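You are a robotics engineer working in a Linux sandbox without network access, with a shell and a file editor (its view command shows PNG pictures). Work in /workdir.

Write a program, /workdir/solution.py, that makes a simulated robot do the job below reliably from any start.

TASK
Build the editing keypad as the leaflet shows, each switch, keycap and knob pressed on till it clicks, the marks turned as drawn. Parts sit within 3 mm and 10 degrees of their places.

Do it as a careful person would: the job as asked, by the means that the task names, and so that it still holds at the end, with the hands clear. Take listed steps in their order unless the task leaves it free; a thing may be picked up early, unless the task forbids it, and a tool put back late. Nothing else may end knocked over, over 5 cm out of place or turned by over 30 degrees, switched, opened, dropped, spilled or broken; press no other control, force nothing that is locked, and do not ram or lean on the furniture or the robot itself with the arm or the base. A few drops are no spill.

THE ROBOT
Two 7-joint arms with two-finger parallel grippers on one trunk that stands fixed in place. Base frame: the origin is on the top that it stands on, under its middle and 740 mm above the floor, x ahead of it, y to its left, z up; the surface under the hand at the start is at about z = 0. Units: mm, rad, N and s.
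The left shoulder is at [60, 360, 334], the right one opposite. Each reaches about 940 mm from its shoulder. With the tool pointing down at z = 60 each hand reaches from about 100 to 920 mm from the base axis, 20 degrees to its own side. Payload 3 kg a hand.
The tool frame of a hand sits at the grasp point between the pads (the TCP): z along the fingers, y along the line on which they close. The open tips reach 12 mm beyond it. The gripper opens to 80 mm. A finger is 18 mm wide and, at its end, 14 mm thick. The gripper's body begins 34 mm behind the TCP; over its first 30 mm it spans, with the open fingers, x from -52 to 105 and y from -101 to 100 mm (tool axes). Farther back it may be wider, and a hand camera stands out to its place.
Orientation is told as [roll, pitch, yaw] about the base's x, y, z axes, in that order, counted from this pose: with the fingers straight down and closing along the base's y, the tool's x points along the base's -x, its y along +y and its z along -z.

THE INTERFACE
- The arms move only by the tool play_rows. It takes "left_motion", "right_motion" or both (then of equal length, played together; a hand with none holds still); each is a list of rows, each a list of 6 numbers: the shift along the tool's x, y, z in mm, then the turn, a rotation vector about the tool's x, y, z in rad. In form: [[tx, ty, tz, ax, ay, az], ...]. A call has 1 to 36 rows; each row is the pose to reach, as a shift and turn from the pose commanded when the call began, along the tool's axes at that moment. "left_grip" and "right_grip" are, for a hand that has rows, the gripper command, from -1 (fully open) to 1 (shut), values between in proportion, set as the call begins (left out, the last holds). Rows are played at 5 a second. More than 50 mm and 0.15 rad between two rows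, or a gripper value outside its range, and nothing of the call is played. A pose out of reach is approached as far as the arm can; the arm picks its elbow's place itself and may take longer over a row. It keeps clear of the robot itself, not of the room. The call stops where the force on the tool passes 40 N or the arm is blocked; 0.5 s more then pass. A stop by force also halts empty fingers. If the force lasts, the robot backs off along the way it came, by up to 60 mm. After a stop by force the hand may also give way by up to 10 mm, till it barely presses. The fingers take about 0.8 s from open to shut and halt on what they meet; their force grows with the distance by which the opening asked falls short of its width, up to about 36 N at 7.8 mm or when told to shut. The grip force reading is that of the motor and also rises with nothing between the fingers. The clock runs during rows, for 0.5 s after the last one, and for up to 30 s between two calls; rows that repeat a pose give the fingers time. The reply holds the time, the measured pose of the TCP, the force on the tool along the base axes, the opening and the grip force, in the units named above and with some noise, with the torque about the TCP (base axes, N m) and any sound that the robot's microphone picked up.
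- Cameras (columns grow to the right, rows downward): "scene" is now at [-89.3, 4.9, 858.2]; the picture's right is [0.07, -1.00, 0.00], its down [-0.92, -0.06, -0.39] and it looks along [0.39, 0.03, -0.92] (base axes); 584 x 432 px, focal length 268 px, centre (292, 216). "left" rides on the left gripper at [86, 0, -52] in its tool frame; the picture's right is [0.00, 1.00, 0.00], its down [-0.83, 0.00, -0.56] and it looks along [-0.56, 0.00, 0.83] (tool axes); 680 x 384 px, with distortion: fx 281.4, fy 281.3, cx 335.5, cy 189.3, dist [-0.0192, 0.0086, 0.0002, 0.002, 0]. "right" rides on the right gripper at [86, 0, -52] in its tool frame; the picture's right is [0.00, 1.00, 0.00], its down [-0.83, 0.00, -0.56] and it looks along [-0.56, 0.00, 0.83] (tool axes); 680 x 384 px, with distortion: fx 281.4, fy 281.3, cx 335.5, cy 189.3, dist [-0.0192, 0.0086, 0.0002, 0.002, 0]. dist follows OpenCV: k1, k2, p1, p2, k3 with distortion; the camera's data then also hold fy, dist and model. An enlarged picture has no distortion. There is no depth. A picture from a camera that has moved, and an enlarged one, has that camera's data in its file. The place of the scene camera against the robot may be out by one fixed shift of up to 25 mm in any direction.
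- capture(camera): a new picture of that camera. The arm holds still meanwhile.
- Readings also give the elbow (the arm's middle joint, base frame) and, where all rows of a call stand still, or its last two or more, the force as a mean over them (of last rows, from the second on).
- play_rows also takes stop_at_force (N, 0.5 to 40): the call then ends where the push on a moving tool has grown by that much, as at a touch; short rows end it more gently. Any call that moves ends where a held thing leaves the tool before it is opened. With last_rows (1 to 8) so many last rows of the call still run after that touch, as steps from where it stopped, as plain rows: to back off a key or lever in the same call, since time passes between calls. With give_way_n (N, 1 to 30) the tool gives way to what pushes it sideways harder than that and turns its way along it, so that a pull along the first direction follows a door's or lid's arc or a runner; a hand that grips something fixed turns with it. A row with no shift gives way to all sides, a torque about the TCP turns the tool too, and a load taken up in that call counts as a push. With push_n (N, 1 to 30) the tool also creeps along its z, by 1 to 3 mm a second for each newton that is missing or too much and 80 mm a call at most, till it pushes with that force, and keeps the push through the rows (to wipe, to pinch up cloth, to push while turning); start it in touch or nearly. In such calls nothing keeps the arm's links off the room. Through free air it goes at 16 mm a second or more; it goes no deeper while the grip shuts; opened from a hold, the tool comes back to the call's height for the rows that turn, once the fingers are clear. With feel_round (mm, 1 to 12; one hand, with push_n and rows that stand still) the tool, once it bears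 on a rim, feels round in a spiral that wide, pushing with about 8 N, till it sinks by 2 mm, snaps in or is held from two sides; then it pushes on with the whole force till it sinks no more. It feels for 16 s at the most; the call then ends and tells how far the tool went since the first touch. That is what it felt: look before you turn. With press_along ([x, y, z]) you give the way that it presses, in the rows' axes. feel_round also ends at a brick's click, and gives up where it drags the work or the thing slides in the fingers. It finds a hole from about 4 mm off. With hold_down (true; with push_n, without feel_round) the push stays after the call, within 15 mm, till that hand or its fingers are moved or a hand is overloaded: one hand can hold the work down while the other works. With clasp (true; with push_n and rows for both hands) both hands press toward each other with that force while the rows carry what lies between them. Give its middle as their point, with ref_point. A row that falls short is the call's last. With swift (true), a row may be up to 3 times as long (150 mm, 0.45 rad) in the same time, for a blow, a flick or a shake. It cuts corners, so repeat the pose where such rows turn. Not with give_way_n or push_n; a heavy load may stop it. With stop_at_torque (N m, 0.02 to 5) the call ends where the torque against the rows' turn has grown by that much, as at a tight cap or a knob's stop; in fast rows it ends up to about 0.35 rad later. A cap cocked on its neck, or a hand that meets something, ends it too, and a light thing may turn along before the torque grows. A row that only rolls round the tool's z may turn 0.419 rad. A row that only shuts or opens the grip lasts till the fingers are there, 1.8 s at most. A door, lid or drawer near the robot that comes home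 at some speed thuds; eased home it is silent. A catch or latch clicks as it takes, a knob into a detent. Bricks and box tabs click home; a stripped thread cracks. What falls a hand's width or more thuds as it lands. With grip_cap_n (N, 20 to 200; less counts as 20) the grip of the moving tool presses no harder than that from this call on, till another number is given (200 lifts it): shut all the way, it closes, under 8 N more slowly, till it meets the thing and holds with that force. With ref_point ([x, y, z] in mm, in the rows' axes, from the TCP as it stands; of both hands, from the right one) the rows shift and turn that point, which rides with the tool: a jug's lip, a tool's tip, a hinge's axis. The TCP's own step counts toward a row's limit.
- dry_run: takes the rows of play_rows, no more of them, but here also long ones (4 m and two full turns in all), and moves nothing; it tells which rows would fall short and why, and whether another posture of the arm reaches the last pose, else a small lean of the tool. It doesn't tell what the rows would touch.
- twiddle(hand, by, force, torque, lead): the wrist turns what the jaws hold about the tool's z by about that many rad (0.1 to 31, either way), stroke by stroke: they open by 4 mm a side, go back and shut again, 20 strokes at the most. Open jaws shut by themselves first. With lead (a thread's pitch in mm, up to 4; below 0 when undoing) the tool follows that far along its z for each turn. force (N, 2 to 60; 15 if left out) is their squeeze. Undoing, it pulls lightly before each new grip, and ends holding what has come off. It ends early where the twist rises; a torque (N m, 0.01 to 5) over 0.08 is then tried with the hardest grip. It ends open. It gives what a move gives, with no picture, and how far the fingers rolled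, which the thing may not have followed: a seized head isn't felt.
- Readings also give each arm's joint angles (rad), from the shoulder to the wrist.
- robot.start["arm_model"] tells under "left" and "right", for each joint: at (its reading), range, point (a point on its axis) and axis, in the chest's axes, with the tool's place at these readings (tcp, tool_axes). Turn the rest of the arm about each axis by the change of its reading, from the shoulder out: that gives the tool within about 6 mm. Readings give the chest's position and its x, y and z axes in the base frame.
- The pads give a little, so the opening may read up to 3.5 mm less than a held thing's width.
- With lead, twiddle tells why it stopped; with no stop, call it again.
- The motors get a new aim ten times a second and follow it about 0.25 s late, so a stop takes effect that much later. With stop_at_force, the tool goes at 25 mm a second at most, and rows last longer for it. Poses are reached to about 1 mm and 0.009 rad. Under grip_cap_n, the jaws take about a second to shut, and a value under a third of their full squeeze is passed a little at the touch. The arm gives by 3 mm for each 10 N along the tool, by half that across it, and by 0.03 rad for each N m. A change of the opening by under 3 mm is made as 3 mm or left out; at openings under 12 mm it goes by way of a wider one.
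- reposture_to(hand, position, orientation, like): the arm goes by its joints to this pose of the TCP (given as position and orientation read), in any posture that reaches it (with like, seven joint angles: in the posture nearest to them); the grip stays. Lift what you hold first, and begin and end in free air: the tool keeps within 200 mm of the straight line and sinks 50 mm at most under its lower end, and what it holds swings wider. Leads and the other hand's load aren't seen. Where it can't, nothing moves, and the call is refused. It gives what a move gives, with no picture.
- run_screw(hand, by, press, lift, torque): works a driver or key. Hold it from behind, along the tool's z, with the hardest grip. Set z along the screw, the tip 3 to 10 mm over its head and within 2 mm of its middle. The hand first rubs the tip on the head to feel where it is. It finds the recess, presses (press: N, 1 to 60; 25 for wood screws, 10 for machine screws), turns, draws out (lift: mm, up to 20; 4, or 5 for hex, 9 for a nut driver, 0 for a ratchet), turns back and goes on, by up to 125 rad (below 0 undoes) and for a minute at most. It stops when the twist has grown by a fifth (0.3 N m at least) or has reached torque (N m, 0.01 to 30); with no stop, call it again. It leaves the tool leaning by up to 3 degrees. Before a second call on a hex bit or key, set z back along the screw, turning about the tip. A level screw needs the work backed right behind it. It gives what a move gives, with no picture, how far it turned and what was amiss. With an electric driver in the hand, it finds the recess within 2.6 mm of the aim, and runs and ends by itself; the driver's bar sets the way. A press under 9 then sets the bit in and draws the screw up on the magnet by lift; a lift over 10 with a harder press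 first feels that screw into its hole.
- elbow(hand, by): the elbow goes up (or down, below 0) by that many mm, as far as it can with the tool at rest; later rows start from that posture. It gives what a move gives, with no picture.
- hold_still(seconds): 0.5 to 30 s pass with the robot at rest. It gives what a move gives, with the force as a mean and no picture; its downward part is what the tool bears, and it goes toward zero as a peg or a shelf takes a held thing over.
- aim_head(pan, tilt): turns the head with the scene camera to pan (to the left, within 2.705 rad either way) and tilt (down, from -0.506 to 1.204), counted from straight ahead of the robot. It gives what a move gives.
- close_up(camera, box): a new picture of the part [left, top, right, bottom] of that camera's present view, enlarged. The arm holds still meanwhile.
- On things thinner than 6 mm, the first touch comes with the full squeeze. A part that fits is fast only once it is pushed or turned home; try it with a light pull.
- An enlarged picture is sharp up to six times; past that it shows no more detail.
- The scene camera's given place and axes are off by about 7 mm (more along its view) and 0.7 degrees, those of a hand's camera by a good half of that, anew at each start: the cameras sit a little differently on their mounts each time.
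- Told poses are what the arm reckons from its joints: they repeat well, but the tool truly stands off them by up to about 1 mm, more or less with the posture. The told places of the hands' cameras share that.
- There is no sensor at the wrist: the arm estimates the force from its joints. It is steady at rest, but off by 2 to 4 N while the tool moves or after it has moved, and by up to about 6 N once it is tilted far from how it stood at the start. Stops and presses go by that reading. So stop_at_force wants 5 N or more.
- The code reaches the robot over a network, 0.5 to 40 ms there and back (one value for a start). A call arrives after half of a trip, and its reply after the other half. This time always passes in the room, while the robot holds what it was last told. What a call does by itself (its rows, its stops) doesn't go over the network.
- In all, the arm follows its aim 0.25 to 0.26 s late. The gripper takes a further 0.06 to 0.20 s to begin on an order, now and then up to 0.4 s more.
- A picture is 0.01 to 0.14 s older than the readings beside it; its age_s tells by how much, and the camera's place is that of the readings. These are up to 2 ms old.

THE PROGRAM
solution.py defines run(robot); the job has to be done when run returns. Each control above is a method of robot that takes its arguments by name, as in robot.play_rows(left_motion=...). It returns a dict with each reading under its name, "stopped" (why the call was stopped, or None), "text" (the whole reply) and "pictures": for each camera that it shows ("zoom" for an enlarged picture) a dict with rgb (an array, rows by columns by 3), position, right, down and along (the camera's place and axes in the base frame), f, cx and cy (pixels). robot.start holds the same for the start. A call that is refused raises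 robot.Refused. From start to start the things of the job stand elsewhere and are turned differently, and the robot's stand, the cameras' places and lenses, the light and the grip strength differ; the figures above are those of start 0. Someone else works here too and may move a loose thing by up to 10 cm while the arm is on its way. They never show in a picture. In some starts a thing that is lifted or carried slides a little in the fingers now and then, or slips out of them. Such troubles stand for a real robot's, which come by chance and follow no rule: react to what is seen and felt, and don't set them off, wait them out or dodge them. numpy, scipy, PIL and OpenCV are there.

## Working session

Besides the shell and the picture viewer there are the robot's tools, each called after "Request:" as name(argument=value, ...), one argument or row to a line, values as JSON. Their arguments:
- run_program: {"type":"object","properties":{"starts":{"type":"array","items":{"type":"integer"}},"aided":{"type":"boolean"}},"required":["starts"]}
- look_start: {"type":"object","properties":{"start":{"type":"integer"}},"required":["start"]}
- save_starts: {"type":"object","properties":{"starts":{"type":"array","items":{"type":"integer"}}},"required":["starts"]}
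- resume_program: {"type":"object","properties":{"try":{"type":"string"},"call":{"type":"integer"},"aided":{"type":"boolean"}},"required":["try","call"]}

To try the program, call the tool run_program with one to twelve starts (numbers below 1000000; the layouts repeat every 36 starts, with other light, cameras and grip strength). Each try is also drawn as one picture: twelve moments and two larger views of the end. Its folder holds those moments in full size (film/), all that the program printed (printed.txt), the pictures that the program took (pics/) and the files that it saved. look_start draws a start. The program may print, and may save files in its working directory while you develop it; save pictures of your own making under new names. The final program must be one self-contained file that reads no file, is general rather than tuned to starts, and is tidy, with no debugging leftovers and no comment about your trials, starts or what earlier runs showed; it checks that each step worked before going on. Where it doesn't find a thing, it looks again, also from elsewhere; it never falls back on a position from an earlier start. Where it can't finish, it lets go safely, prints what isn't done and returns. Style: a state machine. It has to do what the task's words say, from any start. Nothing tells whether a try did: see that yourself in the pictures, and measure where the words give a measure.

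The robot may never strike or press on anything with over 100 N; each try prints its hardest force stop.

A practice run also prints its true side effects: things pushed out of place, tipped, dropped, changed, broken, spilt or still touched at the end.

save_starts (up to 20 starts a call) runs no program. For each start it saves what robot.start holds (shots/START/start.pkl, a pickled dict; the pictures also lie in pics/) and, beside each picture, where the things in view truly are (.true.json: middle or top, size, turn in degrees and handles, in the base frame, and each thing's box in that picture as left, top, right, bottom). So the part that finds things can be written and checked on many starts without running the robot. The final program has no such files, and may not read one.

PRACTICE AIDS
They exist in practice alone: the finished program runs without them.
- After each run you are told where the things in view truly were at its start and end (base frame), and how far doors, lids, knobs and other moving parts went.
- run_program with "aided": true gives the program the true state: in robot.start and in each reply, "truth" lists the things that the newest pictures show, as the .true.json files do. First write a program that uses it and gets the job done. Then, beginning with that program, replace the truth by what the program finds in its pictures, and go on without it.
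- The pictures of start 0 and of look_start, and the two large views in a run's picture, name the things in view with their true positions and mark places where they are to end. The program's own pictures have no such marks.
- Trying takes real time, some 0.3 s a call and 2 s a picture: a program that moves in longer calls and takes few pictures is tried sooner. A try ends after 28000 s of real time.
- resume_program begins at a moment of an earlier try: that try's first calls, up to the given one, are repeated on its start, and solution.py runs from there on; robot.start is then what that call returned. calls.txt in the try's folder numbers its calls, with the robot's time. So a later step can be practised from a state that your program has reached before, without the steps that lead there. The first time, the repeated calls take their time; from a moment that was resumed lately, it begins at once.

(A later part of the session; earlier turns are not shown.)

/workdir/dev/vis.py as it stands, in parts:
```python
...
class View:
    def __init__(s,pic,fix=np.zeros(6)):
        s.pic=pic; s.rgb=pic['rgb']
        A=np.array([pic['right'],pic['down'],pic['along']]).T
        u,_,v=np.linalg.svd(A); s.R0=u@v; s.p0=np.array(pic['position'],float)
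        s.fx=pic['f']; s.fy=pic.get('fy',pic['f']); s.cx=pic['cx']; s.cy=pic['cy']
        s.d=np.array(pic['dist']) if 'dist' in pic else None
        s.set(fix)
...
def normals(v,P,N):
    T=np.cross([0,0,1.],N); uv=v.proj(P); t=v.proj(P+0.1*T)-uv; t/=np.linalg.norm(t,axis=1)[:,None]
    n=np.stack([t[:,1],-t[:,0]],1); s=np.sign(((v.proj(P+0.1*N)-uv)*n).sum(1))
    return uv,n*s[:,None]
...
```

View /tmp/m.png

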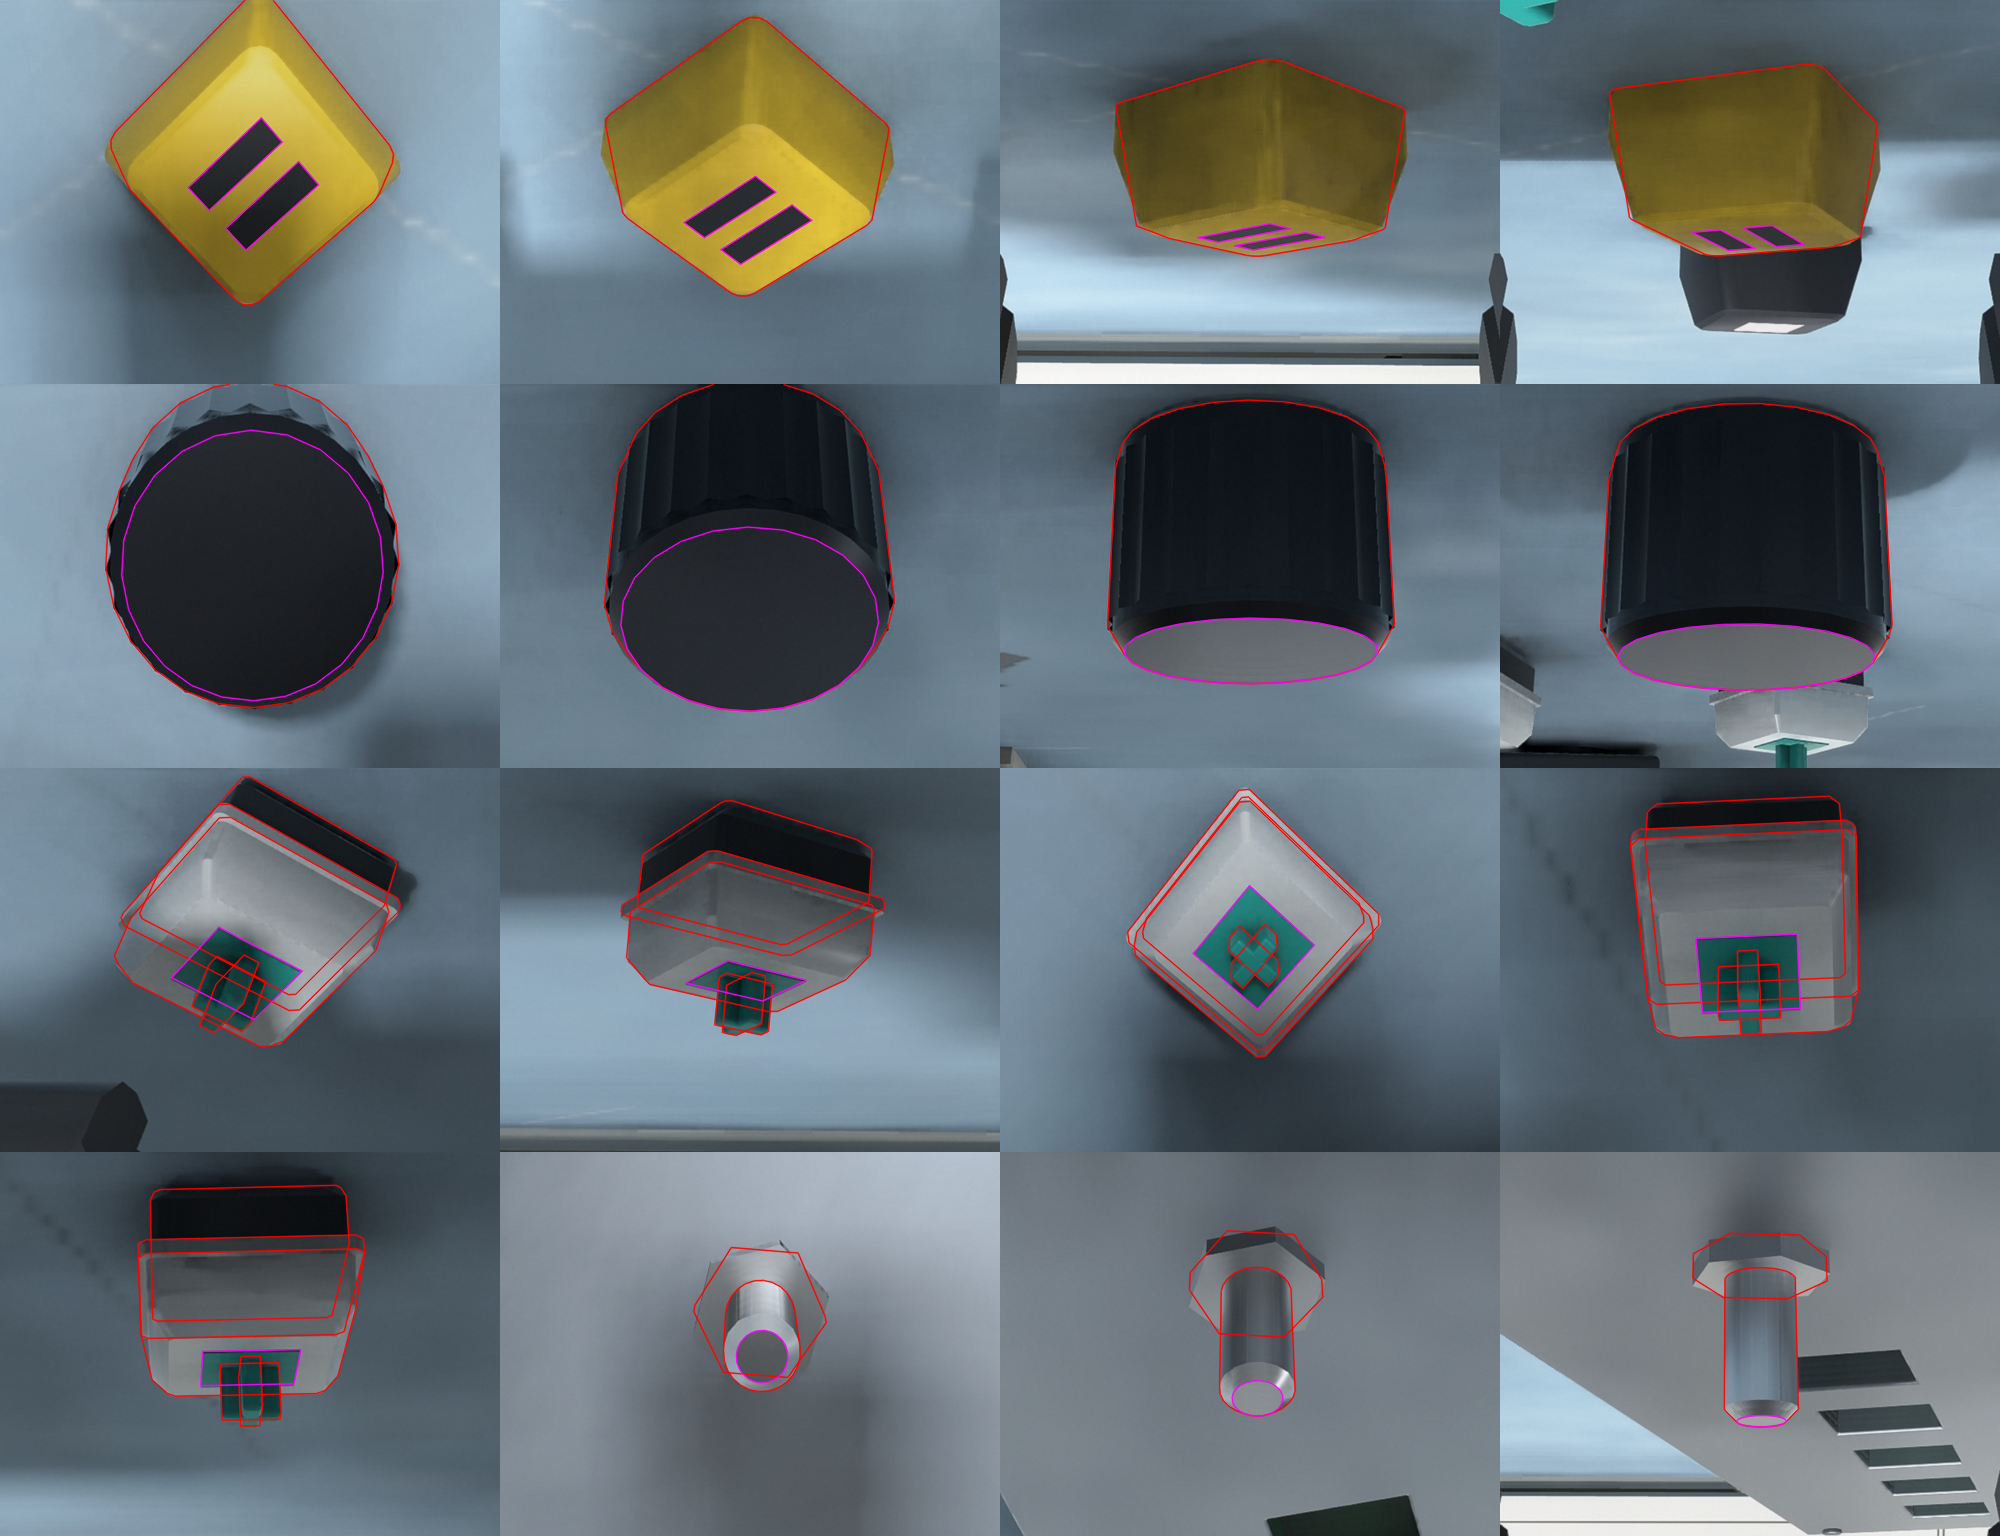

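```bash
mkdir -p /workdir/src; cd /workdir; cat > src/10_geometry.py <<'EOF'
import cv2
import numpy as np
from scipy import ndimage
from scipy.optimize import least_squares
from scipy.spatial import ConvexHull
from scipy.spatial.transform import Rotation

# ---------------------------------------------------------------- geometry

QUARTER = np.pi / 2
UP = np.array([0.0, 0.0, 1.0])


def wrap(angle, period=2 * np.pi):
    return (angle + period / 2) % period - period / 2


def turn(vector):
    return cv2.Rodrigues(np.asarray(vector, float))[0]


def turn_vector(matrix):
    return Rotation.from_matrix(matrix).as_rotvec()


class Pose:
    """A rigid placement: position p (mm) and axes R (as columns)."""

    def __init__(self, p=(0, 0, 0), R=None):
        self.p = np.array(p, float)
        self.R = np.eye(3) if R is None else R

    @staticmethod
    def flat(x, y, z, yaw=0.0):
        return Pose((x, y, z), turn((0, 0, yaw)))

    def __matmul__(self, other):
        return Pose(self.p + self.R @ other.p, self.R @ other.R)

    def __call__(self, points):
        return np.asarray(points, float) @ self.R.T + self.p

    def inverse(self):
        return Pose(-self.R.T @ self.p, self.R.T)

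    def moved(self, shift):
        return Pose(self.p + shift, self.R)

    def nudged(self, step):
        """Shifted and turned along its own axes by a six-vector."""
        return self @ Pose(step[:3], turn(step[3:6]))

    def step_to(self, other):
        relative = self.inverse() @ other
        return np.r_[relative.p, turn_vector(relative.R)]

    @property
    def yaw(self):
        return float(np.arctan2(-self.R[0, 1], self.R[1, 1]))

    @property
    def tilt(self):
        return float(np.arccos(min(1.0, abs(self.R[2, 2]))))


TOOL_DOWN = np.diag([-1.0, 1.0, -1.0])


def tool_pose(position, yaw, pitch=0.0):
    return Pose(position, turn((0, 0, yaw)) @ turn((0, pitch, 0)) @ TOOL_DOWN)


def rectangle(x0, x1, y0, y1):
    return np.array([(x0, y0), (x1, y0), (x1, y1), (x0, y1)], float)


def square(half):
    return rectangle(-half, half, -half, half)


def disc(radius, sides=24):
    angles = np.arange(sides) * 2 * np.pi / sides
    return radius * np.stack([np.cos(angles), np.sin(angles)], 1)


def rounded(half, radius):
    corner = [half - radius + radius * np.array([np.cos(a), np.sin(a)]) for a in (0, QUARTER / 2, QUARTER)]
    return np.vstack([np.array(corner) @ turn((0, 0, k * QUARTER))[:2, :2].T for k in range(4)])


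def at_height(outline, z):
    return np.c_[outline, np.full(len(outline), z)]


class Solid:
    """The convex body spanned by level outlines, given as (outline, height) pairs."""

    def __init__(self, *levels):
        self.points = np.vstack([at_height(outline, z) for outline, z in levels])
        self.planes = np.unique(ConvexHull(self.points).equations.round(6), axis=0)

    def hides(self, eye, points, grow=-0.08):
        start = self.planes[:, :3] @ eye + self.planes[:, 3] - grow
        rate = (points - eye) @ self.planes[:, :3].T
        crossing = -start / np.where(np.abs(rate) < 1e-9, 1e-9, rate)
        enter = np.where(rate < 0, crossing, -np.inf).max(1)
        leave = np.where(rate >= 0, crossing, np.inf).min(1)
        return (enter < leave) & (enter < 1) & (leave > 0)


EOF
cat > src/20_kit.py <<'EOF'
# ---------------------------------------------------------------- the kit

DARK, LIGHT, TEAL = np.full(3, -0.58), np.full(3, 0.58), np.array([-0.95, -0.2, -0.2])


class Shape:
    """What a camera sees of a thing: convex solids, and flat marks (counter-clockwise outlines)
    with the way the colour changes on entering them."""

    def __init__(self, solids=(), marks=(), contrast=DARK, spacing=0.5):
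        self.solids, self.marks, self.contrast, self.spacing = list(solids), list(marks), contrast, spacing


class Kind:
    """A kind of part. Heights are counted from its underside."""

    def __init__(self, name, group, shape, period, colour=None):
        self.name, self.group, self.shape, self.period, self.colour = name, group, shape, period, colour
        self.face, self.top, self.width, self.tips = {
            "switch": (12.0, 15.7, 15.7, 6.8),
            "keycap": (10.5, 10.5, 18.0, 1.5),
            "knob": (18.0, 18.0, 22.5, 4.0)}[group]


def keycap(name, colour, contrast, period, *marks):
    body = Solid((rounded(9, 1.2), 0), (rounded(9, 1.2), 3), (rounded(7.5, 1.9), 9.9), (rounded(6.8, 1.4), 10.5))
    shape = Shape([body], [at_height(np.array(mark, float), 10.5) for mark in marks], contrast)
    return Kind(name + " keycap", "keycap", shape, period, np.array(colour, float))


ARROWS = [np.array([(x, -3.27), (x + 5, 0), (x, 3.27)]) for x in (-5, 0)]
PLUS = [np.array([(4.45, -1.14), (4.45, 1.14), (1.14, 1.14)]) @ turn((0, 0, k * QUARTER))[:2, :2].T for k in range(4)]
KEYCAPS = [
    keycap("white", (225, 225, 220), DARK, 4 * QUARTER, *[-arrow for arrow in ARROWS]),
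    keycap("green", (50, 150, 75), LIGHT, 4 * QUARTER, [(-3.2, -4), (4.2, 0), (-3.2, 4)]),
    keycap("yellow", (230, 190, 40), DARK, 2 * QUARTER, rectangle(1, 3.4, -3.9, 3.9), rectangle(-3.4, -1, -3.9, 3.9)),
    keycap("black", (45, 45, 48), LIGHT, QUARTER, square(3.47)),
    keycap("purple", (120, 70, 170), LIGHT, 4 * QUARTER, *ARROWS),
    keycap("red", (200, 50, 50), LIGHT, QUARTER, disc(3.97)),
    keycap("blue", (45, 95, 190), LIGHT, QUARTER, np.vstack(PLUS)),
    keycap("pink", (235, 130, 170), DARK, 2 * QUARTER, rectangle(-4.45, 4.45, -1.14, 1.14)),
    keycap("orange", (235, 125, 45), DARK, QUARTER, disc(4.5, 4)),
]
SWITCH = Kind("switch", "switch", Shape(
    [Solid((rounded(6.3, 0.4), 0), (rounded(6.95, 0.5), 0.7), (rounded(6.95, 0.5), 5.2)),
     Solid((rounded(7.85, 0.7), 5.2), (rounded(7.85, 0.7), 6.2)),
     Solid((rounded(7.3, 0.7), 6.2), (rounded(7.1, 0.7), 10.3), (rounded(5.93, 0.7), 11.9)),
     Solid((rectangle(-2.06, 2.06, -0.65, 0.65), 11.9), (rectangle(-2.06, 2.06, -0.65, 0.65), 15.6)),
     Solid((rectangle(-0.65, 0.65, -2.06, 2.06), 11.9), (rectangle(-0.65, 0.65, -2.06, 2.06), 15.6))],
    [at_height(square(3.47), 12.0)], TEAL), QUARTER, np.array([215.0, 215.0, 215.0]))
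KNOB = Kind("knob", "knob", Shape(
    [Solid((disc(10.4), 0), (disc(11.2), 1), (disc(11.4), 15.5), (disc(11), 16.7), (disc(10.05), 17.8))]),
    None, np.array([42.0, 42.0, 45.0]))
KINDS = [SWITCH, KNOB] + KEYCAPS

# The case's frame lies on the table under its middle, x toward the shafts, y toward the longer row.
CASE_HALF = np.array([95.0, 52.5])
PLATE_Z, SHAFT_Z = 24.0, 38.0
SOCKETS = np.array([(-72 + 25 * i, y) for y, count in ((22, 5), (-22, 4)) for i in range(count)], float)
SHAFTS = np.array([(68, 22), (68, -22)], float)
SOCKET_HALF = 7.18


EOF
cat > src/30_vision.py <<'EOF'
# ---------------------------------------------------------------- pictures

class View:
    """One picture with its camera. `fix` corrects the told place of the camera, along its own axes."""

    def __init__(self, picture, fix=np.zeros(6)):
        self.image = np.asarray(picture["rgb"], np.float32)
        left, _, right = np.linalg.svd(np.array([picture["right"], picture["down"], picture["along"]]).T)
        self.told = Pose(picture["position"], left @ right)
        self.camera = self.told.nudged(fix)
        self.focal = np.array([picture["f"], picture.get("fy", picture["f"])])
        self.centre = np.array([picture["cx"], picture["cy"]]) - 0.5
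        self.dist = picture.get("dist")
        self.size = np.array(self.image.shape[1::-1])

    def distort(self, xy):
        if self.dist is None:
            return xy
        k1, k2, p1, p2, k3 = self.dist
        x, y = np.clip(xy[..., 0], -2, 2), np.clip(xy[..., 1], -2, 2)
        r = x * x + y * y
        gain = r * (k1 + r * (k2 + r * k3))
        return xy + np.stack([x * gain + 2 * p1 * x * y + p2 * (r + 2 * x * x),
                              y * gain + p1 * (r + 2 * y * y) + 2 * p2 * x * y], -1)

    def project(self, points):
        local = (np.asarray(points, float) - self.camera.p) @ self.camera.R
        return self.centre + self.focal * self.distort(local[..., :2] / np.maximum(local[..., 2:], 1e-3))

    def on_level(self, pixels, z):
        wanted = xy = (np.asarray(pixels, float) - self.centre) / self.focal
        for _ in range(4):
            xy = xy + wanted - self.distort(xy)
        rays = np.concatenate([xy, np.ones_like(xy[..., :1])], -1) @ self.camera.R.T
        return self.camera.p + rays * (z - self.camera.p[2]) / np.minimum(rays[..., 2:], -1e-3)

    def inside(self, pixels, margin=0.0):
        return np.all((pixels >= margin) & (pixels <= self.size - 1 - margin), -1)

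    def scale(self, point):
        """Pixels per mm at a point."""
        return self.focal[0] / max(1.0, (point - self.camera.p) @ self.camera.R[:, 2])

    def sample(self, pixels, image=None):
        pixels = pixels.astype(np.float32)
        return cv2.remap(self.image if image is None else image, pixels[..., 0], pixels[..., 1],
                         cv2.INTER_LINEAR, borderMode=cv2.BORDER_REPLICATE)

    def flatten(self, pose, half, density):
        """The x-y plane of `pose` as seen square on (columns along x, rows along y), and where it is in view."""
        xs, ys = (np.arange(-round(h * density), round(h * density) + 1) / density for h in np.broadcast_to(half, 2))
        x, y = np.meshgrid(xs, ys)
        pixels = self.project(pose(np.stack([x, y, np.zeros_like(x)], -1)))
        blur = 0.4 * self.scale(pose.p) / density
        image = cv2.GaussianBlur(self.image, (0, 0), min(blur, 4.0)) if blur > 0.6 else self.image
        return self.sample(pixels, image), self.inside(pixels)


class Edges:
    """Points along the visible edges of a shape in one view, and where the picture shows those edges."""

    def __init__(self, view, shape, pose, screens=()):
        self.view = view
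        eye = pose.inverse()(view.camera.p)
        outlines = [solid.points[cv2.convexHull(view.project(pose(solid.points)).astype(np.float32),
                                                returnPoints=False)[:, 0]] for solid in shape.solids]
        points, tangents, marked = [], [], []
        for index, outline in enumerate(outlines + shape.marks):
            sides = np.roll(outline, -1, 0) - outline
            lengths = np.linalg.norm(sides, axis=1)
            counts = np.maximum((lengths > 0.6) * 1, (lengths / shape.spacing - 0.8).astype(int))
            side = np.repeat(np.arange(len(outline)), counts)
            share = (np.arange(len(side)) - (np.cumsum(counts) - counts)[side] + 1) / (counts[side] + 1)
            along = outline[side] + sides[side] * share[:, None]
            seen = np.ones(len(side), bool)
            for other, solid in enumerate(shape.solids):
                if other != index:
                    seen &= ~solid.hides(eye, along, 0.1 if solid.points[:, 2].max() > 15 else -0.08)
            for solid, place in screens:
                back = place.inverse()
                seen &= ~solid.hides(back(view.camera.p), back(pose(along)), 0.5)
            points.append(along[seen])
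            tangents.append((sides[side] / lengths[side, None])[seen])
            marked.append(np.full(seen.sum(), index >= len(outlines)))
        self.points, self.tangents, self.marked = np.vstack(points), np.vstack(tangents), np.concatenate(marked)
        self.contrast = shape.contrast

    def measure(self, pose, reach):
        """Looks across each edge, `reach` mm to both sides, for the sharpest change of colour."""
        view = self.view
        self.scale = view.scale(pose(self.points.mean(0)))
        pixels = view.project(pose(self.points))
        along = view.project(pose(self.points + 0.1 * self.tangents)) - pixels
        along /= np.linalg.norm(along, axis=1, keepdims=True) + 1e-9
        self.normals = np.stack([along[:, 1], -along[:, 0]], 1)
        span = max(2.0, round(reach * self.scale))
        offsets = np.arange(-span - 2.5, span + 2.6, 0.5)
        across = pixels[:, None] + offsets[None, :, None] * self.normals[:, None]
        spread = max(0.6, 0.12 * self.scale)
        profile = sum(view.sample(across + k * spread * along[:, None]) for k in (-1, 0, 1)) / 3
        slope = ndimage.gaussian_filter1d(profile, 2.0, axis=1, order=1) * 2
        grey = slope.mean(2, keepdims=True)
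        strength = np.where(self.marked[:, None], slope @ self.contrast, np.linalg.norm(slope - 0.4 * grey, axis=2))
        favoured = strength * (1 - 0.3 * (offsets / span) ** 2)
        best, rows = favoured[:, 5:-5].argmax(1) + 5, np.arange(len(pixels))
        before, peak, after = (strength[rows, best + k] for k in (-1, 0, 1))
        fine = 0.5 * (before - after) / np.minimum(before - 2 * peak + after, -1e-6)
        self.in_view = view.inside(pixels, span + 2)
        self.found = pixels + (offsets[best] + 0.5 * np.clip(fine, -1, 1))[:, None] * self.normals
        clearness = np.clip(peak / (0.06 * profile.mean((1, 2)) + 2.0), 0, 1)
        self.weights = clearness * (np.abs(fine) < 1.5) * self.in_view * np.where(self.marked, 1.0, 0.5)

    def misses(self, pose):
        return ((self.view.project(pose(self.points)) - self.found) * self.normals).sum(1) / self.scale

    def agreement(self, pose, marked):
        """The share of the marks' (or outlines') points that lie on a clear edge."""
        chosen = self.marked == marked
        good = (np.abs(self.misses(pose)) < max(0.2, 0.7 / self.scale)) & (self.weights > (0.3 if marked else 0.12))
        return float(good[chosen].mean()) if chosen.any() else 0.0


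ON_TABLE = np.array([5, 5, 0.001, 1e-5, 1e-5, 1.0])


def fit(views, shape, guess, leeway=ON_TABLE, reaches=(1.2, 0.6, 0.3), screens=()):
    """The pose near `guess` at which the shape's edges lie on those of the pictures.
    `leeway` is how far each of its six coordinates may be expected to be off."""
    pose, step = guess, np.zeros(6)
    deltas = np.diag([0.02, 0.02, 0.02, 0.002, 0.002, 0.002])
    for reach in reaches:
        edges = [Edges(view, shape, pose, screens) for view in views]
        edges = [edge for edge in edges if len(edge.points)]
        if not edges:
            return guess, []
        for edge in edges:
            edge.measure(pose, reach)
        weights = np.concatenate([edge.weights for edge in edges])

        def misses(at):
            placed = guess.nudged(at)
            return np.concatenate([edge.misses(placed) for edge in edges])

        slopes = np.stack([(misses(step + delta) - misses(step)) / delta.sum() for delta in deltas], 1)
        for tolerance in np.array([1.0, 0.5, 0.3, 0.2, 0.2]) * reach:
            miss = misses(step)
            trust = weights / (1 + (miss / tolerance) ** 2) ** 2 / 0.3 ** 2
            normal = slopes.T @ (slopes * trust[:, None]) + np.diag(leeway ** -2.0)
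            step = step - np.linalg.solve(normal, slopes.T @ (trust * miss) + step / leeway ** 2)
        pose = guess.nudged(step)
    return pose, edges


def agreement(edges, pose, marked=True):
    return min((edge.agreement(pose, marked) for edge in edges), default=0.0)


EOF
cat src/[123]0*.py > /tmp/core.py; cat > dev/t5.py <<'EOF'
import sys,time; sys.path.insert(0,'/tmp')
from core import *; import pickle
np.set_printoptions(precision=3,suppress=True,linewidth=160)
fix=np.load('dev/cal0.npy')[:6]
D=pickle.load(open('runs/006_start0/parts.pkl','rb'))
K={k.name.split()[0]:k for k in KINDS}; K['sw']=SWITCH
for name,P,yaw in [('yellow',(361,-44),42),('white',(189,116),-43),('pink',(172,44),-164),('purple',(258,-16),99),('red',(329,53),46),('blue',(292,-79),65),('black',(382,-91),94),('sw',(408,19),49),('knob',(382,362),0)]:
  for pic in D[name][:(5 if name in('yellow','knob') else 1)]:
    v=View(pic,fix); t=time.time()
    p,e=fit([v],K[name].shape,Pose.flat(*P,0.5,np.radians(yaw)))
    p2,e2=fit([v],K[name].shape,p,np.array([3,3,3,.1,.1,.1]),(.5,.3))
    print(name,p.p,round(np.degrees(p.yaw),2),round(agreement(e,p),2),round(agreement(e,p,False),2),p.step_to(p2),round(time.time()-t,3))
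EOF
python3 dev/t5.py
```

```text
yellow [361.713 -43.886   0.5  ] 42.39 1.0 0.91 [-0.131  0.164  0.253  0.012  0.008 -0.001] 0.018
yellow [362.43  -43.699   0.5  ] 42.21 1.0 0.37 [-1.291  1.107  1.29   0.015  0.023  0.008] 0.016
yellow [364.784 -43.416   0.5  ] 41.98 0.83 0.31 [-0.09  -0.02   0.051  0.015 -0.007  0.035] 0.016
yellow [361.957 -45.369   0.5  ] 46.89 0.99 0.47 [ 1.346  2.432  0.599 -0.016 -0.016 -0.043] 0.014
yellow [361.68  -43.834   0.5  ] 42.6 1.0 0.83 [ 0.233  0.513  0.527  0.027 -0.011 -0.003] 0.017
white [189.884 115.808   0.5  ] -42.41 1.0 0.78 [-0.283  0.155  1.61   0.004  0.002 -0.006] 0.014
pink [171.991  44.169   0.5  ] -163.64 0.95 0.45 [-0.084 -0.435  1.786  0.004 -0.013 -0.002] 0.013
purple [258.461 -15.495   0.5  ] 98.8 1.0 0.85 [ 0.246  0.042  1.281 -0.004 -0.001 -0.002] 0.015
red [329.223  52.905   0.5  ] 46.21 1.0 0.86 [ 0.003  0.227  0.331  0.015 -0.012  0.001] 0.012
blue [292.256 -79.426   0.5  ] 65.34 1.0 0.91 [ 0.199  0.177  0.475  0.008 -0.011  0.   ] 0.015
black [382.117 -90.889   0.5  ] 94.83 1.0 0.62 [ 0.2    0.336 -0.127  0.036 -0.023 -0.013] 0.014
sw [408.43   19.458   0.5  ] 49.21 1.0 0.98 [ 0.034  0.003 -0.164  0.004 -0.     0.   ] 0.024
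knob [382.128 362.203   0.5  ] -0.17 0.0 0.66 [-0.161  0.042 -0.104  0.006  0.012  0.008] 0.016
knob [382.339 362.345   0.5  ] 23.87 0.0 0.72 [-0.243  0.359  0.42   0.011 -0.017 -0.004] 0.013
knob [382.449 362.264   0.5  ] -17.33 0.0 0.63 [-0.572  0.041  0.201  0.004  0.022 -0.008] 0.011
knob [381.599 362.866   0.5  ] -18.3 0.0 0.8 [-0.543  0.628  0.251  0.017  0.01   0.003] 0.011
knob [382.028 361.514   0.5  ] -9.55 0.0 0.8 [-0.195  0.463  0.67   0.009 -0.002  0.005] 0.011
```

```bash
cd /workdir; cat > dev/exp.py <<'EOF'
import pickle
np.set_printoptions(precision=2,suppress=True,linewidth=200)
FIX=np.array([-0.35,2.563,0.89,-0.002,0.007,-0.003])
def read_pose(o,h): return Pose(o[h+'_position'],Rotation.from_euler('xyz',o[h+'_orientation']).as_matrix()@TOOL_DOWN)
class B:
    def __init__(s,robot,h):
        s.r=robot; s.h=h; s.cmd=read_pose(robot.start,h); s.o=robot.start
        s.pic=robot.start['pictures'][h]; s.mount=s.cmd.inverse()@View(s.pic).told
    def show(s,tag,o):
        h=s.h; s.o=o
        extra=[l for l in o['text'].split('\n') if not l.startswith(('left_','right_','chest','head','time','left joints','right joints'))]
        if tag: print(f"  {tag} t={o['time']} p={o[h+'_position']} o={o[h+'_orientation']} F={o[h+'_contact_force']} w={o[h+'_width']} g={o[h+'_gripper_force']}",extra)
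    def move(s,pose,tag='',width=None,step=45,hold=0,**kw):
        d=s.cmd.step_to(pose); n=int(max(1,np.ceil(np.linalg.norm(d[:3])/step),np.ceil(np.linalg.norm(d[3:])/.14)))
        rows=[list(d*(i+1)/n) for i in range(n)]; rows+=[rows[-1]]*hold
        k={s.h+'_motion':rows}
        if width is not None: k[s.h+'_grip']=1-width/40
        o=s.r.play_rows(**k,**kw); s.show(tag or ('!' if o['stopped'] else ''),o)
        s.cmd=read_pose(o,s.h) if o['stopped'] or 'push_n' in kw else pose
        return o
    def now(s): return read_pose(s.o,s.h)
    def look(s,pts,margin):
        v=View(s.pic); v.camera=s.now()@s.mount; uv=v.project(np.array(pts)); m=margin*v.scale(np.mean(pts,0))
        lo,hi=uv.min(0)-m,uv.max(0)+m; c=(lo+hi)/2; hw=max((hi-lo)[0]/2,(hi-lo)[1]/2*680/384,57); hw=min(hw,339); half=np.array([hw,hw*384/680]); c=np.clip(c,half,v.size-half)
        o=s.r.close_up(camera=s.h,box=[int(x) for x in np.r_[c-half,c+half]])
        return View(o['pictures']['zoom'],FIX)
    def tool(s,v): return v.told@s.mount.inverse()
HOLES=Shape([],[at_height(square(SOCKET_HALF)+c,PLATE_Z) for c in SOCKETS],DARK,1.5)
FREE=np.array([5,5,3,1e-5,1e-5,1.])
def pick(b,kind,P,yaw,tyaw,tips=None,cap=None):
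    tips=kind.tips if tips is None else tips
    tyaw=tyaw+wrap(np.radians(yaw)-tyaw,QUARTER)
    b.move(tool_pose([*b.cmd.p[:2],90],b.cmd.yaw),width=kind.width+12)
    b.move(tool_pose([*P,90],tyaw)); b.move(tool_pose([*P,55],tyaw),hold=2)
    v1=b.look([[*P,8]],20); p,e=fit([v1],kind.shape,Pose.flat(*P,.5,np.radians(yaw)),reaches=(2,1,.5,.3))
    print(' hover',p.p,np.degrees(p.yaw),agreement(e,p),agreement(e,p,False))
    if kind is not KNOB: tyaw+=wrap(p.yaw-tyaw,QUARTER)
    b.move(tool_pose([*p.p[:2],12.5+tips],tyaw),'down',hold=2)
    v2=b.look([[*P,8]],16); p,e=fit([v1,v2],kind.shape,p,FREE)
    print(' two views',p.p,np.degrees(p.yaw),agreement(e,p),agreement(e,p,False),'in tool',(b.tool(v2).inverse()@p).p)
    b.move(b.cmd,'shut',width=0,hold=2,**({'grip_cap_n':cap} if cap else {}))
    held=b.tool(v2).inverse()@p
    b.move(b.cmd.moved(UP*70),'up')
    return held
def inhand(b,v,kind,held):
    T=b.tool(v); g=T@held; g2=T@Pose(held.p*[1,0,1],held.R)
    p,e=fit([v],kind.shape,g2,np.array([1,1,.05,.03,.03,.03]))
    p3,e3=fit([v],kind.shape,p,np.array([1,1,2,.03,.03,.03]),(.5,.3))
    print(' in hand',held.p,(T.inverse()@p).p,g.step_to(p)[3:]*57.3,agreement(e,p),agreement(e,p,False),'free z',(T.inverse()@p3).p)
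    return T.inverse()@p
def settle(b,pose):
    b.move(pose,hold=2)
    for _ in range(2):
        err=pose.p-b.now().p
        if np.linalg.norm(err[:2])<0.15: break
        b.move(b.cmd.moved(err*[1,1,0]),hold=2)
    print('  settled',b.now().p-pose.p)
EOF
cat src/[123]0*.py dev/exp.py > solution.py; cat >> solution.py <<'EOF'
def run(robot):
    b=B(robot,'left'); r=B(robot,'right')
    b.move(tool_pose([400,330,240],0)); r.move(tool_pose([400,-400,250],0))
    case=Pose.flat(335.7,165.6,.45,-2.88); cy=case.yaw+np.pi
    b.move(tool_pose([380,100,120],0))
    trials=[((395,63),3,0,(0,0),'rows'),((264,43),-21,1,(0.5,0),'rows'),((371,290),124,2,(0,0.8),'rows'),((411,303),-102,3,(1.0,0),'push'),((219,35),57,4,(1.5,1.0),'feel'),((408,19),49,5,(-1,-1),'rows')]
    for P,yaw,k,off,how in trials:
        print('TRIAL',k,off,how)
        held=pick(b,SWITCH,P,yaw,0)
        tgt=case([*SOCKETS[k],PLATE_Z])
        b.move(tool_pose([*tgt[:2],90],cy)); b.move(tool_pose([*tgt[:2],68],cy),hold=2)
        v=b.look([tgt,b.now()(held.p),b.now()([0,0,0])],22)
        holes=Shape([],HOLES.marks[k:],DARK,1.5)
        c,e=fit([v],holes,case,np.array([3,3,.01,1e-5,1e-5,.02])); print(' case',c.p,np.degrees(c.yaw),agreement(e,c))
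        c2,e=fit([v],holes,c,np.array([3,3,3,1e-5,1e-5,.02]),(.4,.3)); print(' case z',c2.p)
        held=inhand(b,v,SWITCH,held)
        tgt=c([SOCKETS[k][0]+off[0],SOCKETS[k][1]+off[1],PLATE_Z-.45])
        T=tool_pose([0,0,0],c.yaw+np.pi); T=T.moved(tgt-T(held.p)); print(' contact at',T.p,'seated at',T.p[2]-5.2)
        settle(b,T.moved(UP*3))
        if how=='rows':
            for dz,f in((9,8),(5,15),(5,25)):
                o=b.move(b.cmd.moved(-UP*dz),f'rows {f}',step=1,stop_at_force=f)
                if o['left_position'][2]<T.p[2]-4.5: break
        elif how=='push':
            b.move(b.cmd,'push',hold=8,push_n=12)
            b.move(b.cmd,'push',hold=8,push_n=25)
        else:
            b.move(b.cmd,'feel',hold=3,push_n=25,feel_round=3)
        b.look([tgt],20)
        b.move(b.cmd,'open',width=26,hold=1)
        b.move(b.cmd.moved(UP*35),hold=2)
        v=b.look([tgt],20)
        p,e=fit([v],SWITCH.shape,c@Pose.flat(*SOCKETS[k],PLATE_Z-5.2),np.array([.1,.1,5,.1,.1,.05]),(3,2,1,.5,.3))
        print(' after',(c.inverse()@p).p,p.tilt,agreement(e,p))
    b.move(b.cmd.moved(UP*60))
EOF
```

```text
(no output)
```

Request:
run_program(
  starts=[0],
)

```text
start 0: the program ran to its end; ended at 132 s after 126 calls; force stops 1, the hardest at 40 N; side effects: none; picture: runs/007_start0/film.png
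truly, at the start (base frame, mm): keypad case middle [335.0, 165.0, 19.0], turned -165.0 degrees; green keycap middle [151.0, -242.0, 5.0], turned -49.0 degrees; red keycap middle [329.0, 53.0, 5.0], turned 46.0 degrees; orange keycap middle [167.0, -96.0, 5.0], turned 144.0 degrees; knurled knob middle [382.0, 362.0, 9.0], turned -111.0 degrees; knurled knob middle [232.0, -184.0, 9.0], turned 130.0 degrees; leaflet middle [601.0, 106.0, 133.0], turned -92.0 degrees
truly, at the end (base frame, mm): keypad case middle [334.0, 164.0, 19.0], turned -165.0 degrees; white keycap middle [189.0, 116.0, 5.0], turned -43.0 degrees; green keycap middle [151.0, -242.0, 5.0], turned -49.0 degrees; yellow keycap middle [361.0, -44.0, 5.0], turned 42.0 degrees; black keycap middle [382.0, -91.0, 5.0], turned 94.0 degrees; key switch middle [397.0, 205.0, 28.0], turned 105.0 degrees; red keycap middle [329.0, 53.0, 5.0], turned 46.0 degrees; pink keycap middle [172.0, 44.0, 5.0], turned -164.0 degrees; orange keycap middle [167.0, -96.0, 5.0], turned 144.0 degrees; knurled knob middle [382.0, 362.0, 9.0], turned -111.0 degrees; knurled knob middle [232.0, -184.0, 9.0], turned 130.0 degrees; leaflet middle [601.0, 106.0, 133.0], turned -92.0 degrees

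 contact at [311.29 136.75  37.01] seated at 31.811176973951465
  settled [ 0.31  0.05 -3.61]
  feel t=106.8 p=[313.0, 135.1, 36.5] o=[-0.005, 0.0, 0.251] F=[1.9, 1.7, 0.8] w=14.4 g=35.9 ['the left tool went since the first touch: [1.3, -1.8, 0.1]', 'stops so far: 1, the hardest at 40 N', 'stopped in row 4 (left hand): the force on the tool passed its limit at 40 N (the readings are from after the stop); the commanded pose is now the measured one']
  open t=108.0 p=[313.0, 135.0, 36.5] o=[-0.005, 0.0, 0.251] F=[2.1, 0.4, 0.8] w=26.4 g=0.0 ['stops so far: 1, the hardest at 40 N']
 after [28.   22.02 19.85] 0.15480030242891676 0.5
TRIAL 5 (-1, -1) rows
 hover [408.5   19.72   0.5 ] 49.152389352217625 1.0 0.8847583643122676
  down t=114.4 p=[408.3, 20.2, 19.2] o=[0.002, -0.004, -0.712] F=[2.1, -0.5, 1.1] w=26.4 g=0.1 ['stops so far: 1, the hardest at 40 N']
 two views [408.68  19.15  -0.1 ] 48.95721412091616 0.3953488372093023 0.5390334572490706 in tool [-0.98 -1.03 18.85]
  shut t=115.8 p=[408.4, 20.2, 19.3] o=[0.002, -0.004, -0.712] F=[2.1, -0.5, 1.5] w=13.1 g=36.1 ['stops so far: 1, the hardest at 40 N']
  up t=116.7 p=[408.0, 20.4, 89.3] o=[0.002, -0.002, -0.712] F=[-0.5, 0.0, -0.4] w=13.1 g=36.2 ['stops so far: 1, the hardest at 40 N']
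 case [334.55 165.03   0.45] -164.7079351685376 0.3671875
 case z [334.04 164.78   1.27]
 in hand [-0.98 -1.03 18.85] [-1.04 -0.31 18.85] [ 0.21 -0.25 -0.27] 1.0 0.5961538461538461 free z [-1.15 -0.31 18.99]
 contact at [397.82 206.49  42.85] seated at 37.65495862653108
  settled [-0.02  0.31  0.35]
  rows 8 t=124.9 p=[397.8, 206.0, 42.3] o=[-0.004, -0.003, 0.265] F=[0.2, 0.5, 1.5] w=13.1 g=36.1 ['stops so far: 1, the hardest at 40 N', "stopped in row 5 (left hand): the force on the tool changed by as much as was asked; the commanded pose now lies on the row's line, as far along as the tool got"]
  rows 15 t=126.5 p=[397.7, 205.7, 42.0] o=[-0.005, -0.002, 0.265] F=[1.1, 0.4, 2.4] w=13.1 g=36.5 ['stops so far: 1, the hardest at 40 N', "stopped in row 5 (left hand): the force on the tool changed by as much as was asked; the commanded pose now lies on the row's line, as far along as the tool got"]
  rows 25 t=128.2 p=[397.7, 205.7, 41.9] o=[-0.004, -0.003, 0.265] F=[-5.3, -0.9, 21.1] w=13.1 g=36.1 ['stops so far: 1, the hardest at 40 N']
  open t=129.9 p=[397.7, 205.8, 41.9] o=[-0.005, -0.002, 0.265] F=[1.1, 0.6, 1.1] w=26.2 g=0.1 ['stops so far: 1, the hardest at 40 N']
 after [-72.   -21.99  19.8 ] 0.01031898497521414 1.0
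```

```bash
cd /workdir; cat runs/007*/printed.txt | cut -c1-420
```

```text
TRIAL 0 (0, 0) rows
 hover [395.5   63.22   0.5 ] 3.254406491993358 1.0 0.8576642335766423
  down t=9.7 p=[394.9, 63.4, 18.8] o=[-0.002, 0.002, 0.06] F=[0.2, 0.8, 1.8] w=27.6 g=0.1 []
 two views [395.52  63.16   0.51] 3.1130899147940787 1.0 0.6729323308270677 in tool [-0.61 -0.42 18.12]
  shut t=11.1 p=[395.6, 62.9, 20.3] o=[-0.002, 0.002, 0.06] F=[0.9, 1.0, 3.5] w=13.1 g=36.4 []
  up t=12.0 p=[395.4, 63.3, 89.6] o=[-0.002, 0.002, 0.06] F=[1.7, 1.3, -0.7] w=13.1 g=36.2 []
 case [335.51 165.85   0.45] -165.17138390004615 0.3090277777777778
 case z [335.02 165.65   1.16]
 in hand [-0.61 -0.42 18.12] [-0.68 -0.18 18.12] [-0.44  0.09  0.78] 0.23255813953488372 0.35714285714285715 free z [-1.04 -0.23 18.53]
 contact at [410.03 163.    42.12] seated at 36.91544485108424
  settled [-0.73  0.3  -0.02]
  rows 8 t=20.0 p=[410.3, 163.1, 40.5] o=[0.002, -0.002, 0.26] F=[1.1, 0.8, 1.9] w=13.1 g=36.2 ["stopped in row 8 (left hand): the force on the tool changed by as much as was asked; the commanded pose now lies on the row's line, as far along as the tool got"]
  rows 15 t=21.5 p=[410.2, 162.9, 39.1] o=[0.004, -0.002, 0.26] F=[-2.3, 2.2, 13.1] w=13.1 g=35.9 ['heard: snap']
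  rows 25 t=23.3 p=[410.2, 162.8, 39.0] o=[0.004, -0.003, 0.262] F=[-7.0, 4.4, 27.6] w=13.1 g=35.5 []
  open t=25.4 p=[410.0, 163.0, 38.8] o=[0.002, -0.002, 0.262] F=[1.9, 1.2, 0.9] w=26.0 g=0.2 []
 after [-72.    21.99  19.4 ] 0.021718245857883775 1.0
TRIAL 1 (0.5, 0) rows
 hover [264.86  43.15   0.5 ] -20.821097199650286 1.0 0.8540145985401459
  down t=31.5 p=[264.3, 42.9, 19.2] o=[-0.004, 0.002, -0.367] F=[1.4, 1.4, 1.1] w=26.0 g=0.1 []
 two views [264.83  43.09   0.55] -20.817823324220885 1.0 0.7330827067669173 in tool [-0.76 -0.08 18.58]
  shut t=33.1 p=[264.3, 42.9, 19.2] o=[-0.004, 0.002, -0.367] F=[1.4, 1.4, 1.1] w=13.1 g=36.3 []
  up t=34.0 p=[264.4, 43.9, 89.9] o=[-0.004, 0.002, -0.367] F=[1.7, 0.2, 0.3] w=13.1 g=36.2 []
 case [335.64 165.97   0.45] -164.92529921717104 0.48046875
 case z [335.09 165.82   1.13]
 in hand [-0.76 -0.08 18.58] [-0.99 -0.27 18.58] [ 0.09  0.56 -0.  ] 1.0 0.6278195488721805 free z [-1.08 -0.27 18.71]
 contact at [385.24 156.83  42.58] seated at 37.38365679796532
  settled [-0.44  0.17 -0.48]
  rows 8 t=42.1 p=[385.3, 156.7, 42.0] o=[-0.003, 0.005, 0.258] F=[-0.1, 1.0, -0.1] w=13.1 g=36.1 ["stopped in row 6 (left hand): the force on the tool changed by as much as was asked; the commanded pose now lies on the row's line, as far along as the tool got"]
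  rows 15 t=43.7 p=[385.0, 156.9, 39.3] o=[-0.005, 0.003, 0.26] F=[0.7, 1.7, 4.6] w=13.1 g=36.2 []
  rows 25 t=45.2 p=[385.2, 156.8, 38.1] o=[-0.003, 0.003, 0.26] F=[-4.4, 4.4, 20.3] w=13.1 g=36.0 ['heard: snap']
  open t=47.2 p=[385.1, 157.2, 38.0] o=[-0.003, 0.005, 0.26] F=[0.6, 1.2, 0.8] w=26.2 g=0.1 []
 after [-47.    21.98  18.37] 0.04753344380051512 1.0
TRIAL 2 (0, 0.8) rows
 hover [371.56 289.68   0.5 ] 123.93832200059515 1.0 0.8109090909090909
  down t=52.9 p=[370.5, 289.7, 18.6] o=[0.002, -0.007, 0.599] F=[1.5, 0.1, 1.9] w=26.2 g=0.1 []
 two views [371.65 289.79   0.33] 123.71499221960647 1.0 0.8109090909090909 in tool [-1.26 -0.53 18.64]
  shut t=54.3 p=[370.5, 289.7, 18.5] o=[0.002, -0.007, 0.599] F=[1.6, 0.0, 1.9] w=13.1 g=36.0 []
  up t=55.2 p=[369.7, 289.5, 89.5] o=[0.003, -0.009, 0.599] F=[1.6, 1.2, -1.1] w=13.1 g=35.9 []
 case [334.65 166.43   0.45] -164.76255852773417 0.6428571428571429
 case z [334.19 166.26   0.97]
 in hand [-1.26 -0.53 18.64] [-1.64 -0.34 18.64] [0.34 0.59 0.65] 1.0 0.5384615384615384 free z [-1.7 -0.4 18.7]
 contact at [360.2  150.11  42.64] seated at 37.44026299617106
  settled [ 0.5   0.49 -0.54]
  rows 8 t=63.8 p=[360.5, 150.3, 38.8] o=[-0.002, -0.005, 0.267] F=[0.3, 0.2, 1.9] w=13.1 g=35.8 ["stopped in row 9 (left hand): the force on the tool changed by as much as was asked; the commanded pose now lies on the row's line, as far along as the tool got"]
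  rows 15 t=65.6 p=[360.4, 150.5, 37.6] o=[0.0, -0.007, 0.267] F=[-0.5, -1.2, 2.4] w=13.1 g=36.2 ['heard: snap', "stopped in row 5 (left hand): the force on the tool changed by as much as was asked; the commanded pose now lies on the row's line, as far along as the tool got"]
  open t=66.8 p=[360.4, 150.6, 37.6] o=[0.0, -0.007, 0.267] F=[0.4, -0.3, 2.0] w=26.2 g=0.0 []
 after [-22.    22.01  18.68] 0.03265704005307084 1.0
TRIAL 3 (1.0, 0) push
 hover [411.32 303.17   0.5 ] -101.7576221780807 1.0 0.79182156133829
  down t=72.4 p=[410.7, 303.1, 19.1] o=[0.002, 0.005, -0.201] F=[-0.4, 0.8, 1.1] w=26.2 g=0.1 []
 two views [411.28 303.17   0.55] -101.7614477444104 0.3953488372093023 0.38846153846153847 in tool [-0.53  0.07 18.4 ]
  shut t=73.8 p=[410.6, 303.1, 19.2] o=[0.002, 0.005, -0.201] F=[-0.3, 1.2, 1.8] w=13.1 g=35.6 []
  up t=74.8 p=[410.2, 303.7, 89.7] o=[0.002, 0.005, -0.199] F=[0.0, 0.9, -1.5] w=13.1 g=36.0 []
 case [334.75 166.35   0.45] -164.76958641264278 0.6145833333333334
 case z [334.23 166.07   1.18]
 in hand [-0.53  0.07 18.4 ] [-0.74 -0.35 18.4 ] [-0.4   0.02 -0.11] 1.0 0.5884615384615385 free z [-1.06 -0.33 18.74]
 contact at [335.86 144.21  42.4 ] seated at 37.19565144344354
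  settled [-0.86  0.09  0.1 ]
  push t=83.3 p=[335.0, 144.5, 43.2] o=[0.002, 0.003, 0.272] F=[1.6, 2.8, 10.8] w=13.1 g=35.7 []
  push t=85.6 p=[335.2, 144.5, 42.3] o=[0.003, 0.003, 0.272] F=[0.7, 4.0, 24.7] w=13.1 g=36.0 []
  open t=87.3 p=[334.9, 144.6, 42.3] o=[0.003, 0.005, 0.272] F=[1.4, 0.0, -0.9] w=26.2 g=0.0 []
 after [ 3.   21.99 19.8 ] 0.00951484704485393 1.0
TRIAL 4 (1.5, 1.0) feel
 hover [219.39  34.88   0.5 ] 56.52615868401604 1.0 0.9132075471698113
  down t=93.6 p=[218.8, 35.5, 13.9] o=[-0.004, -0.005, -0.587] F=[-0.3, 0.2, 1.3] w=26.2 g=0.0 []
 two views [219.32  34.9    0.66] 56.49345399278447 1.0 0.8470149253731343 in tool [-0.52 -0.43 13.01]
  shut t=95.0 p=[218.8, 35.5, 13.8] o=[-0.004, -0.005, -0.587] F=[-0.3, 0.2, 1.3] w=14.4 g=35.7 []
  up t=96.0 p=[219.7, 35.9, 84.1] o=[-0.004, -0.005, -0.587] F=[0.0, 0.2, -0.8] w=14.4 g=35.9 []
 case [334.91 166.22   0.45] -165.4663954210672 0.35
 case z [333.78 166.04   1.43]
 in hand [-0.52 -0.43 13.01] [-0.76 -0.39 13.01] [ 0.12  0.24 -0.38] 1.0 0.6526717557251909 free z [-0.81 -0.43 13.05]
 contact at [311.29 136.75  37.01] seated at 31.811176973951465
  settled [ 0.31  0.05 -3.61]
  feel t=106.8 p=[313.0, 135.1, 36.5] o=[-0.005, 0.0, 0.251] F=[1.9, 1.7, 0.8] w=14.4 g=35.9 ['the left tool went since the first touch: [1.3, -1.8, 0.1]', 'stops so far: 1, the hardest at 40 N', 'stopped in row 4 (left hand): the force on the tool passed its limit at 40 N (the readings are from after the stop); the commanded pose is now the measured one']
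  open t=108.0 p=[313.0, 135.0, 36.5] o=[-0.005, 0.0, 0.251] F=[2.1, 0.4, 0.8] w=26.4 g=0.0 ['stops so far: 1, the hardest at 40 N']
 after [28.   22.02 19.85] 0.15480030242891676 0.5
TRIAL 5 (-1, -1) rows
 hover [408.5   19.72   0.5 ] 49.152389352217625 1.0 0.8847583643122676
  down t=114.4 p=[408.3, 20.2, 19.2] o=[0.002, -0.004, -0.712] F=[2.1, -0.5, 1.1] w=26.4 g=0.1 ['stops so far: 1, the hardest at 40 N']
 two views [408.68  19.15  -0.1 ] 48.95721412091616 0.3953488372093023 0.5390334572490706 in tool [-0.98 -1.03 18.85]
  shut t=115.8 p=[408.4, 20.2, 19.3] o=[0.002, -0.004, -0.712] F=[2.1, -0.5, 1.5] w=13.1 g=36.1 ['stops so far: 1, the hardest at 40 N']
  up t=116.7 p=[408.0, 20.4, 89.3] o=[0.002, -0.002, -0.712] F=[-0.5, 0.0, -0.4] w=13.1 g=36.2 ['stops so far: 1, the hardest at 40 N']
 case [334.55 165.03   0.45] -164.7079351685376 0.3671875
 case z [334.04 164.78   1.27]
 in hand [-0.98 -1.03 18.85] [-1.04 -0.31 18.85] [ 0.21 -0.25 -0.27] 1.0 0.5961538461538461 free z [-1.15 -0.31 18.99]
 contact at [397.82 206.49  42.85] seated at 37.65495862653108
  settled [-0.02  0.31  0.35]
  rows 8 t=124.9 p=[397.8, 206.0, 42.3] o=[-0.004, -0.003, 0.265] F=[0.2, 0.5, 1.5] w=13.1 g=36.1 ['stops so far: 1, the hardest at 40 N', "stopped in row 5 (left hand): the force on the tool changed by as much as was asked; the commanded pose now lies on the row's line, as far along as the tool got"]
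  rows 15 t=126.5 p=[397.7, 205.7, 42.0] o=[-0.005, -0.002, 0.265] F=[1.1, 0.4, 2.4] w=13.1 g=36.5 ['stops so far: 1, the hardest at 40 N', "stopped in row 5 (left hand): the force on the tool changed by as much as was asked; the commanded pose now lies on the row's line, as far along as the tool got"]
  rows 25 t=128.2 p=[397.7, 205.7, 41.9] o=[-0.004, -0.003, 0.265] F=[-5.3, -0.9, 21.1] w=13.1 g=36.1 ['stops so far: 1, the hardest at 40 N']
  open t=129.9 p=[397.7, 205.8, 41.9] o=[-0.005, -0.002, 0.265] F=[1.1, 0.6, 1.1] w=26.2 g=0.1 ['stops so far: 1, the hardest at 40 N']
 after [-72.   -21.99  19.8 ] 0.01031898497521414 1.0
```

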